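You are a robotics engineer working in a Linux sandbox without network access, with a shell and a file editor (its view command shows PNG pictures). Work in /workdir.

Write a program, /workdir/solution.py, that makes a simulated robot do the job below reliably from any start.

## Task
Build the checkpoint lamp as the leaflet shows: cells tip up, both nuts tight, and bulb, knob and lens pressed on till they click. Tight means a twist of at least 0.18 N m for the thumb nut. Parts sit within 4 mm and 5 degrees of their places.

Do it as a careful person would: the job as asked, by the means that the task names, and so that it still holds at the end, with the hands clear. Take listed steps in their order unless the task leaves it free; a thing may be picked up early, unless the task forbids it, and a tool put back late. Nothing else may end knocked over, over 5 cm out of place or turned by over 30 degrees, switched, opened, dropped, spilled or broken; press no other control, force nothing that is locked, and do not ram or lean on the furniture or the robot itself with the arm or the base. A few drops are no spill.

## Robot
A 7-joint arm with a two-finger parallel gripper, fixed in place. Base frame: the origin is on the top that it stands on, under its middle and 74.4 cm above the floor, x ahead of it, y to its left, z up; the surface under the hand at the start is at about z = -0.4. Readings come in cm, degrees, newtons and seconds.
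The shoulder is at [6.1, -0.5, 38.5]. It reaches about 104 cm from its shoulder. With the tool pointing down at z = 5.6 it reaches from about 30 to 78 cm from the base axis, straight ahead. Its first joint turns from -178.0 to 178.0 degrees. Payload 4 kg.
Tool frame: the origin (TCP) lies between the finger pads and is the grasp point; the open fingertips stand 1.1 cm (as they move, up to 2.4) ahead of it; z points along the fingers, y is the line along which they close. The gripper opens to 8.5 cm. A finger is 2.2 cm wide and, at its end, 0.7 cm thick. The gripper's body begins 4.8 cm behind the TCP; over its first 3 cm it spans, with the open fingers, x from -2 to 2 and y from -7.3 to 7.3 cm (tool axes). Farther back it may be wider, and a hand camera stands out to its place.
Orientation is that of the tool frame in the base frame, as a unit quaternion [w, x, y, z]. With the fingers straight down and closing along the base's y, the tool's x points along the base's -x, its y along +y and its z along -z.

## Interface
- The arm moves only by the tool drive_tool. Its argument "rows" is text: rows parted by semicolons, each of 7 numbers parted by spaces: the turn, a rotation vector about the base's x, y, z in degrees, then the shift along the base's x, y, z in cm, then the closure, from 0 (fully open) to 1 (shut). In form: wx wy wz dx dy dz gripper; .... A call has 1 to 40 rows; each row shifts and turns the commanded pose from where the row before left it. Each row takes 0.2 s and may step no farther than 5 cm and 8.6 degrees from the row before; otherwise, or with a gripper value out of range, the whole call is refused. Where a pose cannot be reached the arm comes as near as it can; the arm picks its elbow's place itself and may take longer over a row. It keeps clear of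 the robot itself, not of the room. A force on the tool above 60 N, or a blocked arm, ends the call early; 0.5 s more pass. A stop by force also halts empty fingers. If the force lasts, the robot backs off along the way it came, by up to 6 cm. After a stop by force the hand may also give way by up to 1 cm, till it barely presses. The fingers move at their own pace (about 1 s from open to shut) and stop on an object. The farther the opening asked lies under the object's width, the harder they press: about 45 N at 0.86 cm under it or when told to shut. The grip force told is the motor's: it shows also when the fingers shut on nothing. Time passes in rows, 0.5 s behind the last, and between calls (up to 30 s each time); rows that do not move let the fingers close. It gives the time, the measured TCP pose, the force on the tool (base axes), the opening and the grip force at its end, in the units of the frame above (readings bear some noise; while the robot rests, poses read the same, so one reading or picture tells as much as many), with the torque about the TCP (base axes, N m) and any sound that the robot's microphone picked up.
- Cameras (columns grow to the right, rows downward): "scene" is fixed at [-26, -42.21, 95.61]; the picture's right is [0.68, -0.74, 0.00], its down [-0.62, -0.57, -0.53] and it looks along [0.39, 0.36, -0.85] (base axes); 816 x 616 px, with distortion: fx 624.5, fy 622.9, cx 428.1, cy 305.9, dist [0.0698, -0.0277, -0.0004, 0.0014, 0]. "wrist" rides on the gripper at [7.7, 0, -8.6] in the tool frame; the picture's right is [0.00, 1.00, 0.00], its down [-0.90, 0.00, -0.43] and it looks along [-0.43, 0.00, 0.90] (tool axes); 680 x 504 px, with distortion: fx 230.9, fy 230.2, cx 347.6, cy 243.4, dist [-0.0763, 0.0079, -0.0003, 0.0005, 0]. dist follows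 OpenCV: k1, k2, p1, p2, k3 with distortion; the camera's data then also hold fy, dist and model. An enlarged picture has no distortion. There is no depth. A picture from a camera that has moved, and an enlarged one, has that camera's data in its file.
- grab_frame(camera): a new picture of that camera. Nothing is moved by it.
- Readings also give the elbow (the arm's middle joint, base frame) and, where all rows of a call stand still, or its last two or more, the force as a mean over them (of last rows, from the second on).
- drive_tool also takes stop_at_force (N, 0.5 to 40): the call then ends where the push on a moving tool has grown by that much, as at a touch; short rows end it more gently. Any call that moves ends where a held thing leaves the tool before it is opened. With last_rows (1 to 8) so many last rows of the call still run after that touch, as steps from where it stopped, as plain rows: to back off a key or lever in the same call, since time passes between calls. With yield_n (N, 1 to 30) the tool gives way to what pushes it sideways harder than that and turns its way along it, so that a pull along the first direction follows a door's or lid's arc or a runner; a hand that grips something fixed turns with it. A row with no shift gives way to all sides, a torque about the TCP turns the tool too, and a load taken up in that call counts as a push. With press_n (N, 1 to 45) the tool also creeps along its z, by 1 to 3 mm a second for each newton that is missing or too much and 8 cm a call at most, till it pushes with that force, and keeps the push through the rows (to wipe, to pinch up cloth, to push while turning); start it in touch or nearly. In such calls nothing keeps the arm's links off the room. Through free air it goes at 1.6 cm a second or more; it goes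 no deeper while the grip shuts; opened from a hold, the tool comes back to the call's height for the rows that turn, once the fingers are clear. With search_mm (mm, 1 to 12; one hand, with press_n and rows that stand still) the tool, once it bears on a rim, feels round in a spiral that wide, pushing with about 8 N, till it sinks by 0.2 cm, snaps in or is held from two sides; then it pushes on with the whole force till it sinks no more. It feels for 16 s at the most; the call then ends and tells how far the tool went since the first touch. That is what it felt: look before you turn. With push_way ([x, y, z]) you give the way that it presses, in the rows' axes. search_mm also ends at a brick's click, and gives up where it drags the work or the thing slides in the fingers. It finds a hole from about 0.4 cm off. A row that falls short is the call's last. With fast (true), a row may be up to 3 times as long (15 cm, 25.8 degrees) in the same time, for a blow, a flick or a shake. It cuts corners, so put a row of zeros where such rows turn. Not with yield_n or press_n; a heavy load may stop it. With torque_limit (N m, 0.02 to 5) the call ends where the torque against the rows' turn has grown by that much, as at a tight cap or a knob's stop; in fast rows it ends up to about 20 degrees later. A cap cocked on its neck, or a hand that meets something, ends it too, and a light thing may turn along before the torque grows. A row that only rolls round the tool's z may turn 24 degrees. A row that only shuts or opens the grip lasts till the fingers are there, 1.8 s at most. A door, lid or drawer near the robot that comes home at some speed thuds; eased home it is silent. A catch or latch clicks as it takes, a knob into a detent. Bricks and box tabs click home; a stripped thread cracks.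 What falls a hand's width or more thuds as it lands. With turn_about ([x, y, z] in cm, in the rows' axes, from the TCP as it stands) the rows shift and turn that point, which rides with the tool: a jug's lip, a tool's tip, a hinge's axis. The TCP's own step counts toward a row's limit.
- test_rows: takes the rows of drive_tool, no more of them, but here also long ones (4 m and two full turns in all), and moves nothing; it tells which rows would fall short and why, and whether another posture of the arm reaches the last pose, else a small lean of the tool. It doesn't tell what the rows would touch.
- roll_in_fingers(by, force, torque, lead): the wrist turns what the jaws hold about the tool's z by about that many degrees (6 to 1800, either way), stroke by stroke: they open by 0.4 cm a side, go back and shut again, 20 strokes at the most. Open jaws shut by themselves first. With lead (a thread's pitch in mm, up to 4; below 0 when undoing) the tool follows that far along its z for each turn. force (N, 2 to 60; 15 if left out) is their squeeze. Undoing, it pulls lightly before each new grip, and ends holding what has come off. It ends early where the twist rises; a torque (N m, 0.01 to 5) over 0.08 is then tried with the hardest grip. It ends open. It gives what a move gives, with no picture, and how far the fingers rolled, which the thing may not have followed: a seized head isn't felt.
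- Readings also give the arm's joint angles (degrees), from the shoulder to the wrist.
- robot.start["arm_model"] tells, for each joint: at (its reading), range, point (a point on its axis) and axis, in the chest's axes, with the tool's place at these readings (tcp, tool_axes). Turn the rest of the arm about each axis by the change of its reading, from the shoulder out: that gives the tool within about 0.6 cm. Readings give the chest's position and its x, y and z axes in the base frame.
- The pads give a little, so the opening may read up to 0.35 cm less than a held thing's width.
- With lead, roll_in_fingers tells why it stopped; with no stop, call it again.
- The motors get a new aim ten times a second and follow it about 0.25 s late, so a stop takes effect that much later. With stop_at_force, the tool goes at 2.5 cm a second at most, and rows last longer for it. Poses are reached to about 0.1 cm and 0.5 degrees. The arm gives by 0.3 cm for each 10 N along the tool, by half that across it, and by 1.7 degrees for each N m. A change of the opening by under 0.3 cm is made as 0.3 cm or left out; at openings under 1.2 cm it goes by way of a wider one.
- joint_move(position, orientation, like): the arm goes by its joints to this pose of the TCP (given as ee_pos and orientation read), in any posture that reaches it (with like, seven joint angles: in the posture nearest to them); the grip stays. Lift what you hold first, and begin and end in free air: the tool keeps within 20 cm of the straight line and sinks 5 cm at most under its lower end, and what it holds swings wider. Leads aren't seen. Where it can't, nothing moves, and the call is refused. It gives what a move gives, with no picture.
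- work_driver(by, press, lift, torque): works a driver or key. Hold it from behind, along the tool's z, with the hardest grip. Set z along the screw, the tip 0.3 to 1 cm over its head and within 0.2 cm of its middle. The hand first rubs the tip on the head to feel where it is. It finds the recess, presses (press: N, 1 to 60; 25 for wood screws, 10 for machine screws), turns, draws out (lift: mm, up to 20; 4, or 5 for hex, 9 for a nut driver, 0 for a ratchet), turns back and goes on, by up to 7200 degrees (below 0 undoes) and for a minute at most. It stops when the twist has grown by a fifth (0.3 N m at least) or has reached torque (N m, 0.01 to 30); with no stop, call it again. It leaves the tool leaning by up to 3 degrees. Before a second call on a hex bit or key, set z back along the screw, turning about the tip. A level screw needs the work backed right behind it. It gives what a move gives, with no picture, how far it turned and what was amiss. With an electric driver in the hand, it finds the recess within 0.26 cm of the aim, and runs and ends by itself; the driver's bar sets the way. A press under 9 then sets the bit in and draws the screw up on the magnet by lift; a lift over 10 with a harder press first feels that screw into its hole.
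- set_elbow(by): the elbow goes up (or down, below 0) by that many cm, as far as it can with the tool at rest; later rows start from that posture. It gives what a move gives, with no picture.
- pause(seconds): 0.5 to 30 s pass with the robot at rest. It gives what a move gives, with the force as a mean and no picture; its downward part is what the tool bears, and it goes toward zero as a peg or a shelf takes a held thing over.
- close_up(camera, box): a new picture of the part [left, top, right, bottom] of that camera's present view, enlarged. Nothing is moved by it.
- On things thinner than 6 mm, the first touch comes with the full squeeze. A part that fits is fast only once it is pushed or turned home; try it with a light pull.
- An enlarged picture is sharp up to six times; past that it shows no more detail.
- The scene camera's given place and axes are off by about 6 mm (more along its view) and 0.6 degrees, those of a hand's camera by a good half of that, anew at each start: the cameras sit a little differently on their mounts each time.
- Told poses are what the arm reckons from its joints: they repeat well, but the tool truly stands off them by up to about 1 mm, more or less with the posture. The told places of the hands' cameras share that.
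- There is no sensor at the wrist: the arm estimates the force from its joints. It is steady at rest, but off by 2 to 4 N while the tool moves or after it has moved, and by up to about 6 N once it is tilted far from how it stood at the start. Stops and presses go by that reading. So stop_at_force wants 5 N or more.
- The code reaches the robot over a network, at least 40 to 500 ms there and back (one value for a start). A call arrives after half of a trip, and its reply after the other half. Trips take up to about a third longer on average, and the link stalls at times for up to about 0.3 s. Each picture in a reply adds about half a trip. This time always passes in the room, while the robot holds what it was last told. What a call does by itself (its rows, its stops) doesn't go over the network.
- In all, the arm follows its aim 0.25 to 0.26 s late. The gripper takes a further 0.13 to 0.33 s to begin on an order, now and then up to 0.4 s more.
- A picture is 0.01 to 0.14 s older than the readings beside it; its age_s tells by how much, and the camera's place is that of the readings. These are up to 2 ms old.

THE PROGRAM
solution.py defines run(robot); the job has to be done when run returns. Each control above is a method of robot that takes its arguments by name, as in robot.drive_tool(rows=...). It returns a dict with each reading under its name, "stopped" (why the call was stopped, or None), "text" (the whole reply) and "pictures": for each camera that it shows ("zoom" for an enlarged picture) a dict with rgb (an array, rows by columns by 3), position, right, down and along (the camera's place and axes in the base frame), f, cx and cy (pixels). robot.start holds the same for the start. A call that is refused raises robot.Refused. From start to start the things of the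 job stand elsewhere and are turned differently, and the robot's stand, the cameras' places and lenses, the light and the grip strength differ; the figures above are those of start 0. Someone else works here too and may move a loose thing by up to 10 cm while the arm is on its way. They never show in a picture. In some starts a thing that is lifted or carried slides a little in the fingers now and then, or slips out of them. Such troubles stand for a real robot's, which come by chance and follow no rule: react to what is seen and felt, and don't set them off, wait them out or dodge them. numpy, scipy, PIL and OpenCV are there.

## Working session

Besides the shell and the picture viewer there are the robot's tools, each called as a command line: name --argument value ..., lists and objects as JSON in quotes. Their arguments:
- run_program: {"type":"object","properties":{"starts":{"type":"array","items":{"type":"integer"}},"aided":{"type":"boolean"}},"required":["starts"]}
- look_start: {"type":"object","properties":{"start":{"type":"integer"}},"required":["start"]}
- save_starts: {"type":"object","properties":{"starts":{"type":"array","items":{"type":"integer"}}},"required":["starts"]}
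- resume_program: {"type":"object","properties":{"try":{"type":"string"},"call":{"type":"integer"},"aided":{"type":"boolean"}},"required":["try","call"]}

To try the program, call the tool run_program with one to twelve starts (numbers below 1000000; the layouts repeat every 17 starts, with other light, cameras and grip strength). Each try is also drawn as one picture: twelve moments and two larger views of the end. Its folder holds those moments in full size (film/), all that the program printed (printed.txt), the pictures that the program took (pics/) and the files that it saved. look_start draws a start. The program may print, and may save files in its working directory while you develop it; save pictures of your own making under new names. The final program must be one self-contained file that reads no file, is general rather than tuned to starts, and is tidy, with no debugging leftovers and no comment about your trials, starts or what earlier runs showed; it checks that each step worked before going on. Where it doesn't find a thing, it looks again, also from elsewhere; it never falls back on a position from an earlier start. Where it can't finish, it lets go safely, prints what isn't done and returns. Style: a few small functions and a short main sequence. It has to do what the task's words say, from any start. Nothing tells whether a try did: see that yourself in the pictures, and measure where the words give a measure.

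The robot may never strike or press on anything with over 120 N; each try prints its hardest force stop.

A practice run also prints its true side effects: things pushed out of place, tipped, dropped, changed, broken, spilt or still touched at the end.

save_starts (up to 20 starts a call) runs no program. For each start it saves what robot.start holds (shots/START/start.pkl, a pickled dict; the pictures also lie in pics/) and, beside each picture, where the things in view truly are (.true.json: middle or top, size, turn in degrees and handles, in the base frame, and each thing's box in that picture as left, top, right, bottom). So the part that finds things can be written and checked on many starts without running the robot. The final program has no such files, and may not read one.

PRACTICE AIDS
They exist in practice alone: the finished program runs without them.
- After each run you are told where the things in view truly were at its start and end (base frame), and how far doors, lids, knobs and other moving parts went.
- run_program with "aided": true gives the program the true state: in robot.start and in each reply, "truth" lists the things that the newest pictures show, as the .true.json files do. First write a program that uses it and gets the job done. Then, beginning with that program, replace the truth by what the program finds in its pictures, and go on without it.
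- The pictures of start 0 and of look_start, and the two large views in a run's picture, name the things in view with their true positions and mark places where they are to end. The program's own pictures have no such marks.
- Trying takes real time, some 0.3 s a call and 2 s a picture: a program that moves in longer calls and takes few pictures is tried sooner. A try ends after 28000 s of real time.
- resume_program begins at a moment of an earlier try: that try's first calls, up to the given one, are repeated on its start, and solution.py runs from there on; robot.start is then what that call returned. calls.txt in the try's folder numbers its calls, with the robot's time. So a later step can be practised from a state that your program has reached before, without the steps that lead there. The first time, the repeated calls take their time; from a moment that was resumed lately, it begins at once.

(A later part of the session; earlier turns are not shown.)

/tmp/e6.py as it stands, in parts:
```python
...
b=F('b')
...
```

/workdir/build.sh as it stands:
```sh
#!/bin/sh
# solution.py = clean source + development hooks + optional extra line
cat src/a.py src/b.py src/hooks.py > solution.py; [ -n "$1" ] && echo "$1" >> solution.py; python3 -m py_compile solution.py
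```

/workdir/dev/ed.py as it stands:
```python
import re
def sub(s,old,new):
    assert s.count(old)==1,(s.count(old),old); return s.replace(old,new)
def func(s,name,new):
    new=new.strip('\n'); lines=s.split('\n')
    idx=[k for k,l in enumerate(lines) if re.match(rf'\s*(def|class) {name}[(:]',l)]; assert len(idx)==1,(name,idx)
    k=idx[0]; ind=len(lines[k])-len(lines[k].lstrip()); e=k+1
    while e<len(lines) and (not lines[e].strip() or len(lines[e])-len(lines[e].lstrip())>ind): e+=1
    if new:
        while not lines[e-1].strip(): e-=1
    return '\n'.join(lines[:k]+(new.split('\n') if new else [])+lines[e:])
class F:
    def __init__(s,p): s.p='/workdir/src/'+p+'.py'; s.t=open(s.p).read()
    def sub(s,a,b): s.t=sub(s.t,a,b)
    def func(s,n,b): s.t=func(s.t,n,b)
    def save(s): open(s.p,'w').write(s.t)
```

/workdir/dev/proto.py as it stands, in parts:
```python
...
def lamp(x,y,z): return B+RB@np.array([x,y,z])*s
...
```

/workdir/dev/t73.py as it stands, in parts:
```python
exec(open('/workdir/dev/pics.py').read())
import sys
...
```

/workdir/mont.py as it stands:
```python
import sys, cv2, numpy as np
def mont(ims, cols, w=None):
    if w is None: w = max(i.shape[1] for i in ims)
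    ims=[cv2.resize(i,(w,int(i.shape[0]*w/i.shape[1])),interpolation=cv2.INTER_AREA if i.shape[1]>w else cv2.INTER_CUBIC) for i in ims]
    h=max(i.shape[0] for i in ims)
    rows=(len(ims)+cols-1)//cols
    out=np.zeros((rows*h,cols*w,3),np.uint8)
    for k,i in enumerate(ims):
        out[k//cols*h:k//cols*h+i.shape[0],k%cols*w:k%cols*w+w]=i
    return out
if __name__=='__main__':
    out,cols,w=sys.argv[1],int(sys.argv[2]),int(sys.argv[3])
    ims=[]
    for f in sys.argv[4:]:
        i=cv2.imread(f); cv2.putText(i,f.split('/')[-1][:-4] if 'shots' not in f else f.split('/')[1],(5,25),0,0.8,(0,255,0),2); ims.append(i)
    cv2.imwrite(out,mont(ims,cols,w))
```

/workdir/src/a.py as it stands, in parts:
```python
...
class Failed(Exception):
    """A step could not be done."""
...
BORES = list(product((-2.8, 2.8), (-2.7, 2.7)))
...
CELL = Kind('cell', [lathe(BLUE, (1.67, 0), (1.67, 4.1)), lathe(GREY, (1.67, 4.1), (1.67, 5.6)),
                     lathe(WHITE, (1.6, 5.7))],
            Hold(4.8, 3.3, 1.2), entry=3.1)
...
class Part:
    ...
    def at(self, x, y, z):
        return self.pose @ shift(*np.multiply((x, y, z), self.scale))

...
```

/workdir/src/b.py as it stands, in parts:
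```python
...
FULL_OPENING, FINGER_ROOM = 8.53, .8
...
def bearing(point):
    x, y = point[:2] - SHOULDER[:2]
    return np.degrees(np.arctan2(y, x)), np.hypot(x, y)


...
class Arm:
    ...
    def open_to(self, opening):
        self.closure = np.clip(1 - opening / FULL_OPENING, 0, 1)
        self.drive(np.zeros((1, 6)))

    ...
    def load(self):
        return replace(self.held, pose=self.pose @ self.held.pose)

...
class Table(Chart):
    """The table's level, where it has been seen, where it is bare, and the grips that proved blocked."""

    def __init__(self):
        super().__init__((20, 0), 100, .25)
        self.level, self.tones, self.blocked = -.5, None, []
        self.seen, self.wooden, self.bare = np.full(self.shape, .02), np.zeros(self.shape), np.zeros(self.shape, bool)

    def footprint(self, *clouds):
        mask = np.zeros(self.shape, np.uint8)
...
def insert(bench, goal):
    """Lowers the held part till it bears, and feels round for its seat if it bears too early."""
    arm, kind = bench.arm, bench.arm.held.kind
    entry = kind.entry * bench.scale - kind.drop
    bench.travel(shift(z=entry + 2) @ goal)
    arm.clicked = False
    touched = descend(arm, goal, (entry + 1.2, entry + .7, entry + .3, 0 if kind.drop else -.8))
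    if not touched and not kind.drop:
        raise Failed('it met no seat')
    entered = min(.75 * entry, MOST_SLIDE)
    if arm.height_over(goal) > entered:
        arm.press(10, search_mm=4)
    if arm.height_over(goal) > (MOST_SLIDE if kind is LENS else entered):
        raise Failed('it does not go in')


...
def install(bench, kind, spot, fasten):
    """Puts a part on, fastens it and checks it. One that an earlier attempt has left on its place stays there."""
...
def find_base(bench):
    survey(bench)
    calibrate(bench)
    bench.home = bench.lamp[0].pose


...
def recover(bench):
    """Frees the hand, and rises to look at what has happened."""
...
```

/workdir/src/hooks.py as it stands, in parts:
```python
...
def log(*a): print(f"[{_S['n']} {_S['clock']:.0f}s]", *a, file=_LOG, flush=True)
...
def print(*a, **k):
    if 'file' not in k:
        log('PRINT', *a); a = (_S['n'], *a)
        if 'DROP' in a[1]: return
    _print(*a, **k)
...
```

run_program --starts '[393,395,396,397,398,399,402,404,405,407]' --aided false

```text
start 393: the program ran to its end; ended at 1387 s after 575 calls; force stops 0; side effects: none; picture: runs/041_start393/film.png
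truly, at the start (base frame, cm): lamp base middle [39.2, 0.2, 4.0], turned -32.0 degrees; lamp cell middle [56.2, 3.4, 2.1], turned 15.0 degrees; lamp cell middle [62.1, -17.8, 2.1], turned -68.0 degrees; lamp cell middle [51.3, 8.8, 2.1], turned -135.0 degrees; lamp cell middle [60.9, -1.1, 2.1], turned 14.0 degrees; lamp cover middle [25.0, 34.1, 2.0], turned -21.0 degrees; reflector ring middle [7.6, 28.7, 0.2], turned -136.0 degrees; thumb nut middle [42.1, 17.5, 0.1], turned -166.0 degrees; thumb nut middle [16.0, 3.8, 0.1], turned 87.0 degrees; plug-in bulb middle [54.0, -17.5, 0.4], turned -94.0 degrees; amber lens middle [53.1, -40.4, 4.0], turned -45.0 degrees; switch knob middle [37.2, 23.5, 0.1], turned 77.0 degrees; leaflet middle [64.9, 17.9, 12.1], turned -44.0 degrees; battery pack middle [8.2, 45.9, 3.8], turned -43.0 degrees; battery pack middle [4.4, 41.9, 3.8], turned -43.0 degrees
truly, at the end (base frame, cm): lamp base middle [39.2, 0.2, 4.0], turned -32.0 degrees; lamp cover middle [39.3, 0.1, 6.7], turned -32.0 degrees; thumb nut middle [32.9, 4.1, 7.9], turned 108.0 degrees; thumb nut middle [45.5, -3.8, 7.9], turned -122.0 degrees; amber lens middle [39.3, 0.1, 11.8], turned -7.0 degrees; switch knob middle [41.5, -6.0, 8.0], turned -106.0 degrees
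lens: it is nowhere to be seen
The lamp is built.

start 395: the program ran to its end; ended at 1304 s after 580 calls; force stops 0; side effects: none; picture: runs/041_start395/film.png
truly, at the start (base frame, cm): lamp base middle [28.4, -16.4, 4.3], turned -104.0 degrees; lamp cell middle [0.5, -35.8, 2.3], turned 174.0 degrees; lamp cell middle [29.8, -34.0, 2.3], turned 46.0 degrees; lamp cell middle [21.4, -38.3, 2.3], turned -130.0 degrees; lamp cover middle [41.9, 6.2, 2.2], turned -105.0 degrees; reflector ring middle [39.1, 24.0, 0.2], turned -110.0 degrees; thumb nut middle [28.4, 21.8, 0.1], turned 87.0 degrees; thumb nut middle [25.6, 12.0, 0.1], turned -83.0 degrees; plug-in bulb middle [13.7, -40.5, 0.4], turned -16.0 degrees; amber lens middle [32.0, -59.3, 4.3], turned 93.0 degrees; switch knob middle [51.2, 7.9, 0.1], turned 127.0 degrees; leaflet middle [52.6, -23.8, 13.3], turned -105.0 degrees
truly, at the end (base frame, cm): lamp base middle [29.6, -16.6, 4.3], turned -104.0 degrees; lamp cover middle [29.7, -16.6, 7.1], turned -104.0 degrees; thumb nut middle [31.6, -8.9, 8.4], turned 28.0 degrees; thumb nut middle [27.7, -24.3, 8.4], turned 173.0 degrees; amber lens middle [29.7, -16.6, 12.6], turned 129.0 degrees; switch knob middle [24.2, -20.8, 8.5], turned 103.0 degrees; leaflet middle [52.6, -23.8, 13.3], turned -105.0 degrees
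The lamp is built.

start 396: the program ran to its end; ended at 1387 s after 589 calls; force stops 0; side effects: none; picture: runs/041_start396/film.png
truly, at the start (base frame, cm): lamp base middle [35.2, 4.3, 4.1], turned -87.0 degrees; lamp cell middle [30.0, -14.8, 2.1], turned 12.0 degrees; lamp cell middle [34.9, -26.8, 2.1], turned -178.0 degrees; lamp cell middle [28.2, -45.9, 2.1], turned -71.0 degrees; lamp cover middle [37.2, 34.2, 2.0], turned 8.0 degrees; reflector ring middle [11.3, 37.8, 0.0], turned -124.0 degrees; thumb nut middle [16.4, 4.2, -0.1], turned -8.0 degrees; thumb nut middle [35.8, 21.7, -0.1], turned 78.0 degrees; plug-in bulb middle [35.5, -15.5, 0.2], turned 76.0 degrees; amber lens middle [44.2, -27.6, 4.1], turned -13.0 degrees; switch knob middle [22.5, 1.1, 0.0], turned 75.0 degrees; leaflet middle [57.5, 4.3, 13.5], turned -82.0 degrees
truly, at the end (base frame, cm): lamp base middle [35.2, 4.3, 4.1], turned -87.0 degrees; lamp cover middle [35.2, 4.2, 6.9], turned 93.0 degrees; thumb nut middle [34.8, 12.1, 8.2], turned 170.0 degrees; thumb nut middle [35.6, -3.6, 8.2], turned 161.0 degrees; amber lens middle [35.2, 4.2, 12.3], turned 43.0 degrees; switch knob middle [39.1, 9.8, 8.2], turned 105.0 degrees; leaflet middle [57.5, 4.3, 13.5], turned -82.0 degrees
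reflector ring: it slipped out of the fingers
The lamp is built.

start 397: the program ran to its end; ended at 1208 s after 524 calls; force stops 0; side effects: none; picture: runs/041_start397/film.png
truly, at the start (base frame, cm): lamp base middle [35.2, 31.2, 3.9], turned 107.0 degrees; lamp cell middle [52.3, 7.4, 2.0], turned 112.0 degrees; lamp cell middle [15.7, 20.4, 2.0], turned 84.0 degrees; lamp cell middle [13.5, 27.1, 2.0], turned 14.0 degrees; lamp cell middle [21.0, 7.4, 2.0], turned 84.0 degrees; lamp cover middle [43.7, 71.0, 1.9], turned 138.0 degrees; reflector ring middle [14.1, 70.1, 0.0], turned -51.0 degrees; thumb nut middle [17.4, 44.2, -0.1], turned -69.0 degrees; thumb nut middle [21.9, 57.5, -0.1], turned -130.0 degrees; plug-in bulb middle [45.3, -12.2, 0.2], turned 80.0 degrees; amber lens middle [42.1, 4.6, 3.9], turned 163.0 degrees; switch knob middle [24.5, 51.0, 0.0], turned 31.0 degrees; leaflet middle [57.6, 35.6, 13.3], turned -90.0 degrees; bulb block middle [31.0, -2.0, 0.2], turned -87.0 degrees
truly, at the end (base frame, cm): lamp base middle [35.1, 31.2, 3.9], turned 107.0 degrees; lamp cover middle [35.1, 31.1, 6.6], turned 106.0 degrees; thumb nut middle [37.3, 23.9, 7.8], turned -105.0 degrees; thumb nut middle [32.9, 38.4, 7.8], turned 147.0 degrees; amber lens middle [35.1, 31.1, 11.8], turned -161.0 degrees; switch knob middle [37.6, 37.2, 7.9], turned 17.0 degrees; bulb block middle [31.0, -2.0, 0.2], turned -87.0 degrees
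The lamp is built.

start 398: the program ran to its end; ended at 1361 s after 580 calls; force stops 0; side effects: none; picture: runs/041_start398/film.png
truly, at the start (base frame, cm): lamp base middle [31.7, -3.6, 4.1], turned 93.0 degrees; lamp cell middle [38.3, -40.8, 2.2], turned -31.0 degrees; lamp cell middle [18.0, -18.6, 2.2], turned 67.0 degrees; lamp cover middle [39.2, 31.5, 2.1], turned 76.0 degrees; reflector ring middle [21.9, 26.8, 0.1], turned -119.0 degrees; thumb nut middle [14.9, 7.1, 0.0], turned -38.0 degrees; thumb nut middle [25.3, 41.2, 0.0], turned 173.0 degrees; amber lens middle [30.7, -25.4, 4.1], turned -42.0 degrees; switch knob middle [21.4, 16.8, 0.1], turned 32.0 degrees; leaflet middle [54.1, -5.4, 13.4], turned -94.0 degrees
truly, at the end (base frame, cm): lamp base middle [31.8, -2.6, 4.1], turned 82.0 degrees; lamp cover middle [31.7, -2.6, 7.0], turned 81.0 degrees; thumb nut middle [32.9, 5.2, 8.3], turned -33.0 degrees; thumb nut middle [30.7, -10.4, 8.3], turned 45.0 degrees; amber lens middle [31.7, -2.6, 12.4], turned -1.0 degrees; switch knob middle [36.7, 2.1, 8.4], turned -145.0 degrees; leaflet middle [54.1, -5.4, 13.4], turned -94.0 degrees
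The lamp is built.

start 399: the program ran to its end; ended at 1480 s after 572 calls; force stops 0; side effects: none; picture: runs/041_start399/film.png
truly, at the start (base frame, cm): lamp base middle [28.6, -10.1, 4.5], turned -89.0 degrees; lamp cell middle [16.1, -17.4, 2.6], turned 0.0 degrees; lamp cell middle [44.0, -14.3, 2.6], turned 14.0 degrees; lamp cell middle [19.0, -33.6, 2.6], turned 177.0 degrees; lamp cell middle [17.8, -41.6, 2.6], turned 66.0 degrees; lamp cover middle [39.3, 18.5, 2.5], turned -93.0 degrees; reflector ring middle [18.0, 21.2, 0.6], turned -58.0 degrees; thumb nut middle [40.4, -1.8, 0.5], turned 94.0 degrees; thumb nut middle [20.0, 29.1, 0.5], turned -35.0 degrees; plug-in bulb middle [23.5, -50.6, 0.8], turned 96.0 degrees; amber lens middle [30.2, -33.5, 4.5], turned 20.0 degrees; switch knob middle [19.8, 6.6, 0.6], turned 22.0 degrees; leaflet middle [57.3, -10.5, 12.5], turned -91.0 degrees; bulb block middle [29.2, -46.6, 2.6], turned -91.0 degrees
truly, at the end (base frame, cm): lamp base middle [30.8, -9.5, 4.5], turned -105.0 degrees; lamp cover middle [30.8, -9.5, 7.3], turned 74.0 degrees; thumb nut middle [32.8, -2.2, 8.5], turned 136.0 degrees; thumb nut middle [28.8, -16.7, 8.5], turned -94.0 degrees; amber lens middle [30.8, -9.5, 12.5], turned 44.0 degrees; switch knob middle [36.1, -5.6, 8.5], turned 76.0 degrees; leaflet middle [57.3, -10.5, 12.5], turned -91.0 degrees
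The lamp is built.

start 402: the program ran to its end; ended at 1623 s after 697 calls; force stops 0; side effects: none; picture: runs/041_start402/film.png
truly, at the start (base frame, cm): lamp base middle [34.3, 10.2, 4.7], turned 82.0 degrees; lamp cell middle [37.6, -39.0, 2.7], turned 37.0 degrees; lamp cell middle [52.3, -29.8, 2.7], turned -61.0 degrees; lamp cell middle [27.4, -20.3, 2.7], turned -114.0 degrees; lamp cell middle [11.5, -17.8, 2.7], turned 15.0 degrees; lamp cover middle [29.6, 49.0, 2.6], turned 93.0 degrees; reflector ring middle [4.0, 47.0, 0.7], turned 155.0 degrees; thumb nut middle [24.9, 29.9, 0.6], turned -119.0 degrees; thumb nut middle [38.5, 28.8, 0.6], turned -177.0 degrees; plug-in bulb middle [26.9, -13.1, 0.9], turned 132.0 degrees; amber lens middle [40.4, -9.0, 4.7], turned 95.0 degrees; switch knob middle [16.3, 31.6, 0.6], turned 173.0 degrees; stub aerial middle [9.5, 58.8, 4.3], turned -76.0 degrees; battery pack middle [20.2, 64.3, 4.2], turned -76.0 degrees; battery pack middle [25.5, 65.6, 4.2], turned -76.0 degrees; stub aerial middle [8.3, 63.1, 4.3], turned -76.0 degrees
truly, at the end (base frame, cm): lamp base middle [34.3, 10.2, 4.7], turned 82.0 degrees; lamp cover middle [34.4, 10.4, 7.5], turned 82.0 degrees; thumb nut middle [33.2, 2.5, 8.7], turned -59.0 degrees; thumb nut middle [35.4, 17.9, 8.7], turned -46.0 degrees; amber lens middle [34.4, 10.4, 12.8], turned 127.0 degrees; switch knob middle [39.3, 15.1, 8.8], turned -15.0 degrees; leaflet middle [56.7, 17.5, 13.7], turned -76.0 degrees
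thumb nut: it slipped out of the fingers
lens: it slipped out of the fingers
The lamp is built.

start 404: the program ran to its end; ended at 2000 s after 765 calls; force stops 0; side effects: none; picture: runs/041_start404/film.png
truly, at the start (base frame, cm): lamp base middle [25.5, 12.6, 4.8], turned -95.0 degrees; lamp cell middle [28.8, -10.5, 2.9], turned 164.0 degrees; lamp cell middle [16.7, -31.0, 2.9], turned -29.0 degrees; lamp cell middle [23.8, -4.9, 2.9], turned 18.0 degrees; lamp cover middle [33.8, 37.2, 2.8], turned -89.0 degrees; reflector ring middle [16.0, 42.3, 0.8], turned -14.0 degrees; thumb nut middle [22.1, 31.0, 0.7], turned -119.0 degrees; thumb nut middle [6.8, 32.4, 0.7], turned -60.0 degrees; plug-in bulb middle [38.6, -27.3, 1.0], turned 110.0 degrees; amber lens middle [37.8, -10.1, 4.8], turned 164.0 degrees; switch knob middle [49.6, 33.3, 0.7], turned 117.0 degrees; leaflet middle [54.8, 6.8, 12.3], turned -90.0 degrees; battery pack middle [36.0, 64.7, 4.3], turned -89.0 degrees; battery pack middle [30.5, 64.6, 4.3], turned -89.0 degrees
truly, at the end (base frame, cm): lamp base middle [29.0, 12.4, 4.8], turned -74.0 degrees; lamp cell middle [30.8, 15.8, 4.7], turned -91.0 degrees; lamp cell middle [27.3, 9.1, 4.7], turned 157.0 degrees; lamp cell middle [32.3, 10.4, 4.7], turned 86.0 degrees; lamp cell middle [11.6, 51.4, 1.5], turned -117.0 degrees; lamp cover middle [33.8, 37.2, 2.8], turned -89.0 degrees; reflector ring middle [16.0, 42.3, 0.8], turned -14.0 degrees; thumb nut middle [22.1, 31.0, 0.7], turned -119.0 degrees; thumb nut middle [6.8, 32.4, 0.7], turned -60.0 degrees; plug-in bulb middle [38.6, -27.3, 1.0], turned 110.0 degrees; amber lens middle [37.8, -10.1, 4.8], turned 164.0 degrees; switch knob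 middle [49.6, 33.3, 0.7], turned 117.0 degrees; leaflet middle [54.8, 6.8, 12.3], turned -90.0 degrees
cell: it slipped out of the fingers
cell: the arm was stopped on its way
cell: it does not go in
cell: it does not go in
cell: it does not go in
cell: it does not go in
cell: it does not go in
cell: it does not go in
cell: it does not go in
cell: it does not go in
cell: it does not go in
Not done: cell, cover, thumb nut, thumb nut, reflector ring, bulb, knob, lens

start 405: the program ran to its end; ended at 1401 s after 526 calls; force stops 0; side effects: none; picture: runs/041_start405/film.png
truly, at the start (base frame, cm): lamp base middle [16.7, -23.1, 4.3], turned 52.0 degrees; lamp cell middle [-7.2, -44.9, 2.4], turned 160.0 degrees; lamp cell middle [-4.9, -24.9, 2.4], turned -68.0 degrees; lamp cell middle [8.7, -60.9, 2.4], turned -104.0 degrees; lamp cell middle [-12.0, -41.9, 2.4], turned 114.0 degrees; lamp cover middle [39.9, -12.3, 2.3], turned -38.0 degrees; reflector ring middle [33.3, 12.9, 0.4], turned -114.0 degrees; thumb nut middle [26.0, -31.1, 0.3], turned -5.0 degrees; thumb nut middle [45.2, 1.3, 0.3], turned 91.0 degrees; plug-in bulb middle [9.3, -69.6, 0.6], turned -73.0 degrees; amber lens middle [3.7, -39.0, 4.3], turned -34.0 degrees; switch knob middle [5.3, -18.2, 0.3], turned -4.0 degrees; leaflet middle [35.2, -45.9, 12.9], turned -130.0 degrees; bulb block middle [-9.6, -53.2, 0.6], turned -130.0 degrees
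truly, at the end (base frame, cm): lamp base middle [18.0, -24.6, 4.3], turned 42.0 degrees; lamp cover middle [17.9, -24.6, 7.1], turned 42.0 degrees; thumb nut middle [23.7, -19.4, 8.3], turned 52.0 degrees; thumb nut middle [12.3, -29.7, 8.3], turned -93.0 degrees; amber lens middle [17.9, -24.6, 12.4], turned -12.0 degrees; switch knob middle [24.5, -24.2, 8.4], turned -62.0 degrees; stub aerial middle [41.9, 18.6, 3.8], turned -130.0 degrees; battery pack middle [52.6, 12.8, 3.7], turned -130.0 degrees; battery pack middle [56.6, 9.5, 3.7], turned -130.0 degrees; stub aerial middle [44.6, 21.8, 3.8], turned -130.0 degrees
The lamp is built.

start 407: the program ran to its end; ended at 1369 s after 568 calls; force stops 0; side effects: none; picture: runs/041_start407/film.png
truly, at the start (base frame, cm): lamp base middle [31.2, -0.9, 3.8], turned -81.0 degrees; lamp cell middle [25.3, -28.3, 1.9], turned 8.0 degrees; lamp cell middle [49.6, -30.6, 1.9], turned 171.0 degrees; lamp cell middle [31.4, -46.7, 1.9], turned 2.0 degrees; lamp cover middle [39.5, 25.6, 1.8], turned -93.0 degrees; reflector ring middle [16.8, 29.3, -0.1], turned -68.0 degrees; thumb nut middle [28.8, 18.9, -0.2], turned -17.0 degrees; thumb nut middle [28.2, 26.7, -0.2], turned -12.0 degrees; plug-in bulb middle [18.3, -22.4, 0.1], turned -39.0 degrees; amber lens middle [36.6, -25.3, 3.8], turned 77.0 degrees; switch knob middle [44.6, -7.1, -0.1], turned 144.0 degrees; leaflet middle [58.7, -4.3, 11.8], turned -93.0 degrees; battery pack middle [43.4, 50.8, 3.5], turned -93.0 degrees; battery pack middle [37.8, 51.1, 3.5], turned -93.0 degrees; stub aerial middle [26.0, 49.0, 3.6], turned -93.0 degrees; battery block middle [40.8, 55.1, -0.1], turned -93.0 degrees
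truly, at the end (base frame, cm): lamp base middle [32.1, 0.1, 3.8], turned -86.0 degrees; lamp cover middle [32.0, 0.2, 6.6], turned 94.0 degrees; thumb nut middle [31.6, 7.7, 7.8], turned -47.0 degrees; thumb nut middle [32.6, -7.5, 7.8], turned -141.0 degrees; amber lens middle [32.0, 0.2, 11.8], turned 120.0 degrees; switch knob middle [35.8, 5.7, 7.9], turned -32.0 degrees; leaflet middle [58.7, -4.3, 11.8], turned -93.0 degrees
cell: it is no longer where it was seen
The lamp is built.
```

```bash
cd /workdir; ls runs/041_start404; sed -n 255,300p runs/041_start404/calls.txt | cut -c1-200
```

```text
calls.txt
film
film.png
pics
printed.txt
solution.py
255 612.0 s joint_move
256 614.4 s joint_move
257 617.1 s joint_move
258 620.5 s drive_tool
259 622.2 s drive_tool
260 623.7 s drive_tool
261 625.3 s drive_tool
262 626.8 s drive_tool
263 628.5 s drive_tool
264 630.1 s drive_tool
265 642.5 s drive_tool
266 644.1 s drive_tool
267 646.8 s joint_move
268 649.4 s joint_move
269 653.0 s joint_move
270 656.5 s joint_move
271 659.7 s joint_move
272 663.0 s joint_move
273 665.1 s joint_move
274 671.3 s drive_tool
275 674.7 s drive_tool
276 676.5 s drive_tool
277 678.0 s drive_tool
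278 679.9 s drive_tool
279 681.8 s drive_tool
280 683.8 s joint_move
281 687.0 s joint_move
282 690.1 s joint_move
283 692.9 s drive_tool
284 693.3 s close_up
285 694.0 s close_up
286 697.0 s joint_move
287 699.5 s joint_move
288 699.9 s close_up
289 715.4 s joint_move
290 717.6 s joint_move
291 718.1 s close_up
292 718.7 s close_up
293 722.1 s drive_tool
294 722.5 s close_up
295 723.2 s close_up
296 730.2 s drive_tool
297 733.4 s joint_move
298 736.5 s joint_move
299 739.7 s joint_move
300 741.8 s joint_move
```

View /workdir/runs/041_start404/film.png

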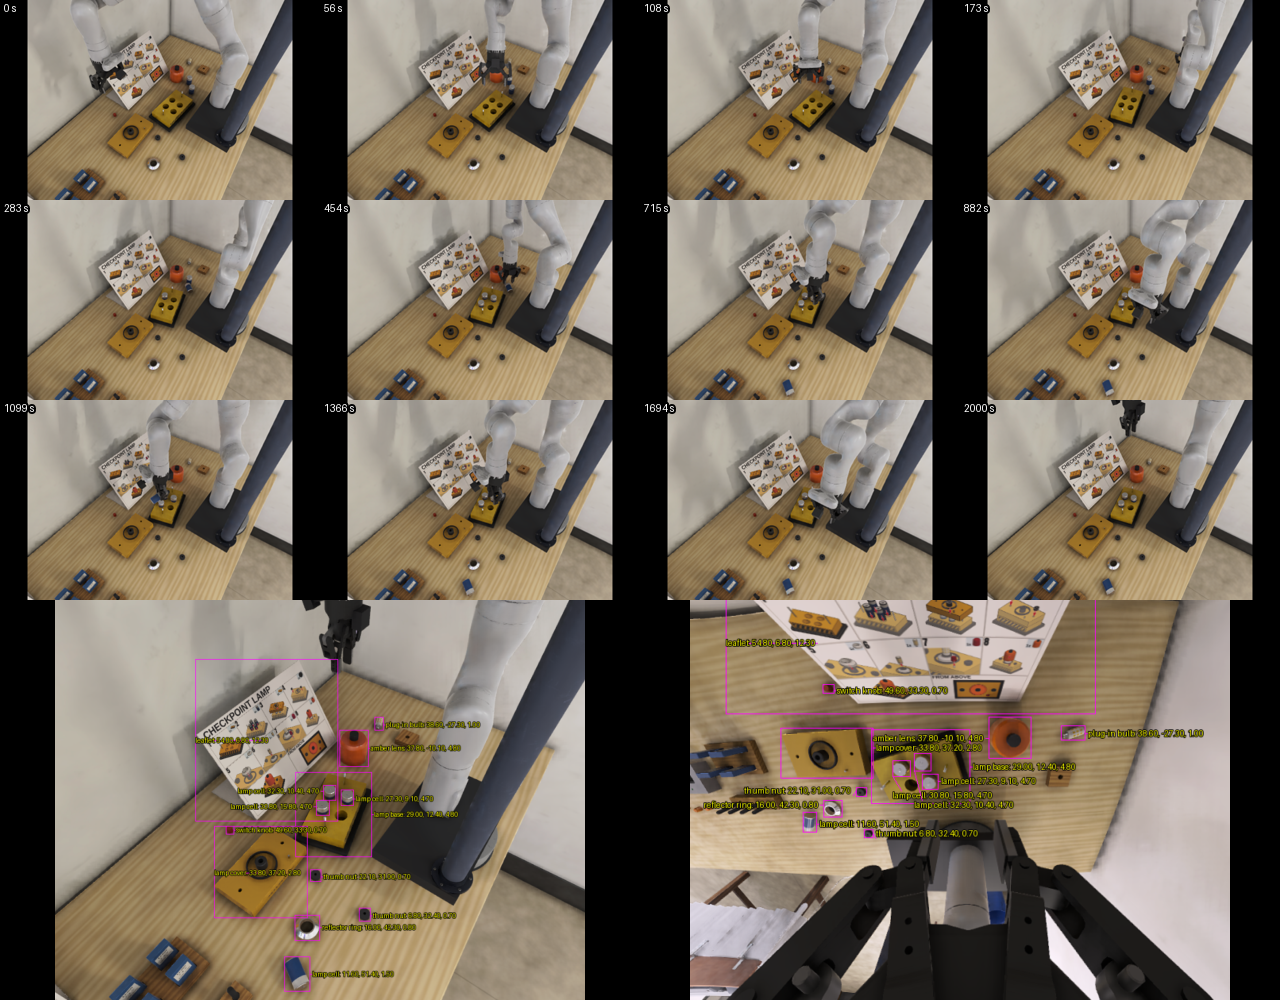

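```bash
cd /workdir && cat > dev/res404.py <<'E'

def _restore(b):
    b.arm.robot.start['pictures'] = b.arm.robot.grab_frame(camera='wrist')['pictures']
    b.arm.open_to(FULL_OPENING)
    find_base(b)
    bores = sorted(BORES, key=lambda s: bearing(b.lamp[0].at(*s, 0)[:3, 3])[1])
    b.lamp += [Part(CELL, b.lamp[0].at(*s, 1.8), b.scale) for s in bores[1:]]
    b.arm.lost[CELL] = np.array([12, 50, 0.])
    _S['bore'] = bores[0]
def _cell(b): install(b, CELL, (*_S['bore'], 1.8), leave)
STEPS = [('restore', _restore), ('cell', _cell)]
_ps = persist
def persist(bench, name, step, *arguments):
    for attempt in range(3):
        try:
            if attempt: recover(bench)
            step(bench, *arguments); return True
        except (Failed, bench.arm.robot.Refused) as failure: print(f'{name}: {failure}')
E
./build.sh "$(cat dev/res404.py)"
```

```text
(no output)
```

resume_program --try "041_start404" --call 288 --aided true

```text
start 404: the program ran to its end; ended at 1221 s after 218 calls; force stops 0; side effects: none; picture: runs/042_start404/film.png
truly, at the start (base frame, cm): lamp base middle [25.5, 12.6, 4.8], turned -95.0 degrees; lamp cell middle [28.8, -10.5, 2.9], turned 164.0 degrees; lamp cell middle [16.7, -31.0, 2.9], turned -29.0 degrees; lamp cell middle [23.8, -4.9, 2.9], turned 18.0 degrees; lamp cover middle [33.8, 37.2, 2.8], turned -89.0 degrees; reflector ring middle [16.0, 42.3, 0.8], turned -14.0 degrees; thumb nut middle [22.1, 31.0, 0.7], turned -119.0 degrees; thumb nut middle [6.8, 32.4, 0.7], turned -60.0 degrees; plug-in bulb middle [38.6, -27.3, 1.0], turned 110.0 degrees; amber lens middle [37.8, -10.1, 4.8], turned 164.0 degrees; switch knob middle [49.6, 33.3, 0.7], turned 117.0 degrees; leaflet middle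 [54.8, 6.8, 12.3], turned -90.0 degrees; battery pack middle [36.0, 64.7, 4.3], turned -89.0 degrees; battery pack middle [30.5, 64.6, 4.3], turned -89.0 degrees
truly, at the end (base frame, cm): lamp base middle [28.7, 12.2, 4.8], turned -74.0 degrees; lamp cell middle [30.5, 15.7, 4.7], turned -91.0 degrees; lamp cell middle [27.0, 8.9, 4.7], turned 157.0 degrees; lamp cell middle [32.0, 10.3, 4.7], turned 87.0 degrees; lamp cell middle [4.1, 52.0, 2.9], turned 139.0 degrees; lamp cover middle [33.8, 37.2, 2.8], turned -89.0 degrees; reflector ring middle [16.0, 42.3, 0.8], turned -14.0 degrees; thumb nut middle [22.1, 31.0, 0.7], turned -119.0 degrees; thumb nut middle [6.8, 32.4, 0.7], turned -60.0 degrees; plug-in bulb middle [38.6, -27.3, 1.0], turned 110.0 degrees; amber lens middle [37.8, -10.1, 4.8], turned 164.0 degrees; switch knob middle [49.6, 33.3, 0.7], turned 117.0 degrees; leaflet middle [54.8, 6.8, 12.3], turned -90.0 degrees
75 cell: the arm did not get there
153 cell: the arm did not get there
195 cell: the arm did not get there
211 Not done: cell
```

```bash
cd /workdir && grep "PRINT\|LOCATED\|cheapest -> <\|TRUE\|TOUCH\|press_\|aim\|calibrate" runs/042_start404/log.txt | cut -c1-260 | head -30
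```

```text
[44 793s] calibrate -> 
[53 821s]   LOCATED cell tipped 90 score 0.46 true lamp cell tilt 90 off [ 0.1   0.02 -0.08]
[53 821s] cheapest -> <plan 27.0 [86.0, 53.0, 3.0, -22.0, 11.0, -116.0] [20.0, 23.0, 7.0, 65.0, -4.0, -94.0]>
[53 821s] cheapest -> <plan 29.8 [86.0, 53.0, 3.0, -22.0, 11.0, 64.0] [92.0, 51.0, 5.0, 15.0, -63.0, 13.0]>
[69 866s]   TRUE lamp cell off [ 0.13 -0.17  0.33] tool [ 0.21 -0.05 -0.33] tilt 65 yaw 172.0 0.417] yaw114.4 s0.989 sc0.72>
[69 866s] aim -> [27.32  7.45  6.81][65.1, -3.7, -93.4]
[74 880s]    . drive 7 stop_a=10 [27.28, 7.54, 12.99] F [0.6, -0.6, 2.3] Tz -0.07 w 3.17 q [-34, 63, 0, 122, -41, 61, 4] stops so far: 1 / stopped in row 7: TOUCH
[75 881s]    . drive 2 stop_a=10 [27.28, 7.54, 12.99] F [0.4, -0.2, 1.7] Tz -0.06 w 3.17 q [-34, 63, 0, 122, -41, 61, 4] stops so far: 1 / stopped in row 2: TOUCH
[75 881s] PRINT cell: the arm did not get there
[84 909s]    . drive 18 stop_a=6 [9.37, 52.83, 2.51] F [0.6, -1.5, 0.1] Tz -0.18 w 3.17 q [99, 68, 2, 71, 21, 58, -141] stops so far: 1 / stopped in row 14: TOUCH
[85 910s]    . drive 8 stop_a=6 [9.37, 52.84, 2.51] F [0.7, -0.9, 0.0] Tz -0.18 w 3.17 q [99, 68, 2, 71, 21, 58, -141] stops so far: 1 / stopped in row 4: TOUCH
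[104 955s]   LOCATED cell tipped 90 score 0.47 true lamp cell tilt 90 off [ 0.02  0.07 -0.08]
[104 955s] cheapest -> <plan 41.4 [86.0, 53.0, 3.0, -23.0, 11.0, -115.0] [24.0, 24.0, 7.0, -25.0, 60.0, 22.0]>
[104 955s] cheapest -> <plan 30.2 [86.0, 53.0, 3.0, -23.0, 11.0, 65.0] [92.0, 51.0, 5.0, 15.0, -63.0, 13.0]>
[121 1009s]    . drive 18 stop_a=6 [4.47, 50.96, 5.06] F [0.2, -0.1, 0.1] Tz -0.01 w 3.17 q [75, 82, -2, 131, 26, -94, 18] stops so far: 1 / stopped in row 13: TOUCH
[122 1011s]    . drive 9 stop_a=6 [4.5, 50.91, 5.06] F [0.6, -0.4, 0.6] Tz -0.07 w 3.17 q [74, 82, -2, 131, 26, -94, 18] stops so far: 1 / stopped in row 3: TOUCH
[136 1047s]   LOCATED cell tipped 0 score 0.59 true lamp cell tilt 0 off [ 0.02 -0.03  0.16]
[136 1047s] cheapest -> <plan 1.4 [92.0, 52.0, 6.0, 0.0, 10.0, -2.0] [23.0, 23.0, 8.0, 7.0, 7.0, -46.0]>
[136 1047s] cheapest -> <plan 8.0 [92.0, 52.0, 6.0, -0.0, 0.0, -2.0] [92.0, 52.0, 6.0, -0.0, 0.0, -2.0]>
[149 1075s]   TRUE lamp cell off [0.05 0.03 0.19] tool [ 0.04 -0.04 -0.19] tilt 10 yaw 31.0 .985] yaw-108.1 s0.989 sc0.46>
[149 1075s] aim -> [27.08  8.7   7.61][7.3, 6.7, -46.4]
[152 1083s]    . drive 6 stop_a=10 [26.99, 8.69, 13.53] F [0.7, -0.4, 0.9] Tz -0.12 w 3.24 q [12, 30, -3, 140, -15, 18, -24] stops so far: 1 / stopped in row 6: TOUCH
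[153 1084s]    . drive 1 stop_a=10 [27.02, 8.71, 13.52] F [0.9, 0.3, 0.3] Tz -0.16 w 3.24 q [12, 30, -3, 140, -15, 18, -24] stops so far: 1 / stopped in row 1: TOUCH
[153 1084s] PRINT cell: the arm did not get there
[161 1106s]    . drive 17 stop_a=6 [4.24, 52.16, 5.83] F [1.4, 0.1, 0.2] Tz -0.2 w 3.24 q [91, 60, -2, 78, 1, 52, -2] stops so far: 1 / stopped in row 13: TOUCH
[162 1108s]    . drive 8 stop_a=6 [4.29, 52.11, 5.83] F [1.4, 0.4, 0.0] Tz -0.19 w 3.24 q [90, 60, -2, 78, 1, 52, -2] stops so far: 1 / stopped in row 3: TOUCH
[178 1146s]   LOCATED cell tipped 0 score 0.58 true lamp cell tilt 0 off [ 0.02 -0.06  0.16]
[178 1146s] cheapest -> <plan 2.3 [92.0, 52.0, 6.0, 0.0, 10.0, -2.0] [23.0, 23.0, 8.0, -7.0, 7.0, 43.0]>
[178 1146s] cheapest -> <plan 8.0 [92.0, 52.0, 6.0, -0.0, 0.0, -2.0] [92.0, 52.0, 6.0, -0.0, 0.0, -2.0]>
[192 1176s]   TRUE lamp cell off [0.05 0.04 0.23] tool [ 0.06  0.03 -0.23] tilt 10 yaw 120.0 0.985] yaw-18.6 s0.989 sc0.46>
```

```bash
cd /workdir && sed -i 's/key=lambda s: bearing(b.lamp\[0\].at(\*s, 0)\[:3, 3\])\[1\]/key=lambda s: apart(b.lamp[0].at(*s, 0)[:3, 3], (25.8, 14.4, 0))/' dev/res404.py && ./build.sh "$(cat dev/res404.py)"
```

```text
(no output)
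```

resume_program --try "041_start404" --call 288 --aided true

```text
start 404: the program ran to its end; ended at 1282 s after 220 calls; force stops 0; side effects: none; picture: runs/043_start404/film.png
truly, at the start (base frame, cm): lamp base middle [25.5, 12.6, 4.8], turned -95.0 degrees; lamp cell middle [28.8, -10.5, 2.9], turned 164.0 degrees; lamp cell middle [16.7, -31.0, 2.9], turned -29.0 degrees; lamp cell middle [23.8, -4.9, 2.9], turned 18.0 degrees; lamp cover middle [33.8, 37.2, 2.8], turned -89.0 degrees; reflector ring middle [16.0, 42.3, 0.8], turned -14.0 degrees; thumb nut middle [22.1, 31.0, 0.7], turned -119.0 degrees; thumb nut middle [6.8, 32.4, 0.7], turned -60.0 degrees; plug-in bulb middle [38.6, -27.3, 1.0], turned 110.0 degrees; amber lens middle [37.8, -10.1, 4.8], turned 164.0 degrees; switch knob middle [49.6, 33.3, 0.7], turned 117.0 degrees; leaflet middle [54.8, 6.8, 12.3], turned -90.0 degrees; battery pack middle [36.0, 64.7, 4.3], turned -89.0 degrees; battery pack middle [30.5, 64.6, 4.3], turned -89.0 degrees
truly, at the end (base frame, cm): lamp base middle [28.6, 12.3, 4.8], turned -74.0 degrees; lamp cell middle [30.3, 15.7, 4.7], turned -91.0 degrees; lamp cell middle [26.9, 8.9, 4.7], turned 158.0 degrees; lamp cell middle [31.8, 10.3, 4.7], turned 87.0 degrees; lamp cell middle [11.6, 51.4, 1.5], turned -120.0 degrees; lamp cover middle [33.8, 37.2, 2.8], turned -89.0 degrees; reflector ring middle [16.0, 42.3, 0.8], turned -14.0 degrees; thumb nut middle [22.1, 31.0, 0.7], turned -119.0 degrees; thumb nut middle [6.8, 32.4, 0.7], turned -60.0 degrees; plug-in bulb middle [38.6, -27.3, 1.0], turned 110.0 degrees; amber lens middle [37.8, -10.1, 4.8], turned 164.0 degrees; switch knob middle [49.6, 33.3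, 0.7], turned 117.0 degrees; leaflet middle [54.8, 6.8, 12.3], turned -90.0 degrees
82 cell: it does not go in
139 cell: it does not go in
197 cell: it does not go in
215 Not done: cell
```

```bash
cd /workdir && grep "PRINT\|LOCATED\|cheapest -> <\|TRUE\|TOUCH\|press_\|aim\|calibrate" runs/043_start404/log.txt | cut -c1-300 | head -24
```

```text
[44 793s] calibrate -> 
[53 820s]   LOCATED cell tipped 90 score 0.46 true lamp cell tilt 90 off [ 0.08  0.01 -0.06]
[53 820s] cheapest -> <plan 27.6 [86.0, 53.0, 3.0, -22.0, 11.0, -116.0] [39.0, 24.0, 7.0, -65.0, 3.0, 87.0]>
[53 820s] cheapest -> <plan 29.8 [86.0, 53.0, 3.0, -22.0, 11.0, 64.0] [92.0, 51.0, 5.0, 15.0, -63.0, 13.0]>
[72 876s]   TRUE lamp cell off [-0.06  0.22  0.32] tool [ 0.22  0.04 -0.32] tilt 65 yaw -7.0 0.419] yaw-64.6 s0.990 sc0.74>
[72 876s] aim -> [24.57 15.2   6.84][-65.0, 3.7, 86.8]
[80 896s]    . drive 21 stop_a=6 [24.54, 15.18, 10.22] F [2.0, -1.6, 0.9] Tz -0.34 w 3.17 q [87, 68, 0, 114, 40, 64, -2] stops so far: 1 / stopped in row 3: TOUCH
[81 897s]    . drive 21 stop_a=6 [24.52, 15.19, 10.22] F [1.7, -1.6, 1.0] Tz -0.33 w 3.17 q [87, 68, 0, 114, 40, 64, -2] stops so far: 1 / stopped in row 3: TOUCH
[82 904s]    . drive 10 press_=10 search=4 [24.58, 14.71, 9.5] F [0.9, -3.7, 0.0] Tz -0.2 w 3.17 q [88, 68, 1, 116, 41, 60, -7] the tool went since the first touch: [0.08, -0.47, -0.74] / stops so far: 1 / stopped in row 10: it sank and bears again, or is held from two sides; the commanded pose is n
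[82 904s] PRINT cell: it does not go in
[90 934s]    . drive 18 stop_a=6 [9.32, 52.89, 2.59] F [0.4, -2.7, -1.0] Tz -0.04 w 3.17 q [99, 68, 3, 70, 20, 60, -140] stops so far: 1 / stopped in row 13: TOUCH
[91 936s]    . drive 8 stop_a=6 [9.28, 52.91, 2.62] F [0.5, -2.6, -1.0] Tz 0.02 w 3.17 q [99, 68, 3, 70, 19, 59, -140] stops so far: 1 / stopped in row 3: TOUCH
[110 980s]   LOCATED cell tipped 90 score 0.48 true lamp cell tilt 90 off [ 0.06 -0.01 -0.06]
[110 980s] cheapest -> <plan 27.8 [86.0, 53.0, 3.0, -23.0, 11.0, -115.0] [39.0, 24.0, 7.0, -65.0, 3.0, 87.0]>
[110 980s] cheapest -> <plan 30.1 [86.0, 53.0, 3.0, -23.0, 11.0, 65.0] [92.0, 51.0, 5.0, 15.0, -63.0, 13.0]>
[129 1036s]   TRUE lamp cell off [-0.12  0.21  0.35] tool [ 0.24 -0.02 -0.35] tilt 65 yaw -7.0 0.423] yaw-64.4 s0.990 sc0.73>
[129 1036s] aim -> [24.57 15.24  6.81][-64.9, 3.8, 86.8]
[137 1055s]    . drive 21 stop_a=6 [24.45, 15.27, 10.2] F [1.2, -2.2, 0.1] Tz -0.23 w 3.17 q [86, 67, -1, 114, 40, 64, -1] stops so far: 1 / stopped in row 3: TOUCH
[138 1056s]    . drive 21 stop_a=6 [24.43, 15.28, 10.2] F [1.4, -2.1, 0.7] Tz -0.27 w 3.17 q [86, 67, -1, 114, 40, 64, -1] stops so far: 1 / stopped in row 3: TOUCH
[139 1068s]    . drive 10 press_=10 search=4 [24.53, 14.75, 9.43] F [2.5, -2.1, 0.8] Tz -0.59 w 3.17 q [88, 68, 1, 117, 42, 60, -8] the tool went since the first touch: [0.12, -0.54, -0.77] / stops so far: 1 / stopped in row 10: it sank and bears again, or is held from two sides; the commanded pose 
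[139 1068s] PRINT cell: it does not go in
[147 1098s]    . drive 18 stop_a=6 [9.43, 52.8, 2.5] F [0.5, -1.5, 1.3] Tz 0.0 w 3.17 q [99, 68, 3, 71, 20, 58, -140] stops so far: 1 / stopped in row 13: TOUCH
[148 1100s]    . drive 8 stop_a=6 [9.44, 52.81, 2.5] F [0.3, -1.8, 1.5] Tz -0.01 w 3.17 q [99, 68, 3, 70, 20, 59, -140] stops so far: 1 / stopped in row 3: TOUCH
[167 1144s]   LOCATED cell tipped 90 score 0.50 true lamp cell tilt 90 off [ 0.05 -0.01 -0.06]
```

```bash
cd /workdir && python3 - <<'E'
import sys; sys.path.insert(0,'/workdir/dev')
from ed import *
b=F('b')
b.sub('''else entered):
        raise Failed('it does not go in')''','''else entered):
        bench.table.blocked.append(goal)
        raise Failed('it does not go in')''')
b.sub("and the grips that proved blocked.","and the tool poses that proved blocked.")
b.save()
E
./build.sh "$(cat dev/res404.py)"; python3 - <<'E'
import glob,re
for f in sorted(glob.glob('/workdir/runs/0[23]*/log.txt')):
    if f.split('/')[3][:3]<'027': continue
    L=[l for l in open(f) if re.search('PRINT|LOCATED|cheapest|sits ->',l)]
    for i,l in enumerate(L):
        if 'LOCATED cell tipped 90' in l and i+3<len(L):
            nxt=L[i+3]
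            out='IN' if 'sits -> True' in nxt else 'stood:'+re.search(r'tipped (\d+)',nxt)[1] if 'LOCATED' in nxt else nxt.split('PRINT')[-1].strip()[5:30]
            print(out,end='; ')
E
```

```text
stood:90; stood:0; stood:0;  the arm did not get ther; stood:0; stood:0;  it is no longer where it;  it is no longer where it; stood:90; stood:0; stood:90; stood:0;  it is no longer where it; stood:90; stood:0; stood:90; IN; stood:90; IN; stood:90; IN; IN; stood:0; stood:90; IN; stood:90; IN; stood:0; stood:90; IN; stood:0;  it is no longer where it;  it is no longer where it; stood:90; IN; 
```

resume_program --try "041_start404" --call 288 --aided true

```text
start 404: the program ran to its end; ended at 1135 s after 181 calls; force stops 0; side effects: none; picture: runs/044_start404/film.png
truly, at the start (base frame, cm): lamp base middle [25.5, 12.6, 4.8], turned -95.0 degrees; lamp cell middle [28.8, -10.5, 2.9], turned 164.0 degrees; lamp cell middle [16.7, -31.0, 2.9], turned -29.0 degrees; lamp cell middle [23.8, -4.9, 2.9], turned 18.0 degrees; lamp cover middle [33.8, 37.2, 2.8], turned -89.0 degrees; reflector ring middle [16.0, 42.3, 0.8], turned -14.0 degrees; thumb nut middle [22.1, 31.0, 0.7], turned -119.0 degrees; thumb nut middle [6.8, 32.4, 0.7], turned -60.0 degrees; plug-in bulb middle [38.6, -27.3, 1.0], turned 110.0 degrees; amber lens middle [37.8, -10.1, 4.8], turned 164.0 degrees; switch knob middle [49.6, 33.3, 0.7], turned 117.0 degrees; leaflet middle [54.8, 6.8, 12.3], turned -90.0 degrees; battery pack middle [36.0, 64.7, 4.3], turned -89.0 degrees; battery pack middle [30.5, 64.6, 4.3], turned -89.0 degrees
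truly, at the end (base frame, cm): lamp base middle [28.7, 12.2, 4.8], turned -74.0 degrees; lamp cell middle [30.5, 15.7, 4.7], turned -91.0 degrees; lamp cell middle [27.0, 8.9, 4.7], turned 157.0 degrees; lamp cell middle [32.0, 10.3, 4.7], turned 87.0 degrees; lamp cell middle [25.4, 14.2, 4.7], turned 105.0 degrees; lamp cover middle [33.8, 37.2, 2.8], turned -89.0 degrees; reflector ring middle [16.0, 42.3, 0.8], turned -14.0 degrees; thumb nut middle [22.1, 31.0, 0.7], turned -119.0 degrees; thumb nut middle [6.8, 32.4, 0.7], turned -60.0 degrees; plug-in bulb middle [38.6, -27.3, 1.0], turned 110.0 degrees; amber lens middle [37.8, -10.1, 4.8], turned 164.0 degrees; switch knob middle [49.6, 33.3, 0.7], turned 117.0 degrees; leaflet middle [54.8, 6.8, 12.3], turned -90.0 degrees
82 cell: it does not go in
173 The lamp is built.
```

```bash
cd /workdir; mkdir -p old/v15 && cp src/a.py src/b.py old/v15/; cat src/a.py src/b.py > solution.py; python3 -m py_compile solution.py; awk 'length>120' solution.py
cat > dev/inner.py <<'E'
# close-ups aimed at the lamp's middle, from a clean try:  dev/inner.py RUNDIR x y
import sys,glob,json,os,numpy as np
d=sys.argv[1]; c=np.array([float(sys.argv[2]),float(sys.argv[3]),8.5])
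for f in sorted(glob.glob(f'/workdir/runs/{d}/pics/*_zoom.json'),key=lambda f:int(os.path.basename(f).split('_')[0])):
    p=json.load(open(f)); r=c-p['position']; z=r@p['along']
    u=np.array([r@p['right'],r@p['down']])/z*p['f']+(p['cx'],p['cy'])
    if p['f']>800 and np.linalg.norm(u-(340,252))/p['f']*z<float(sys.argv[4] if len(sys.argv)>4 else 1.5): print(f[:-4]+'png')
E
python3 mont.py m.png 4 340 $(python3 dev/inner.py 041_start396 35.2 4.2)
```

```text
(no output)
```

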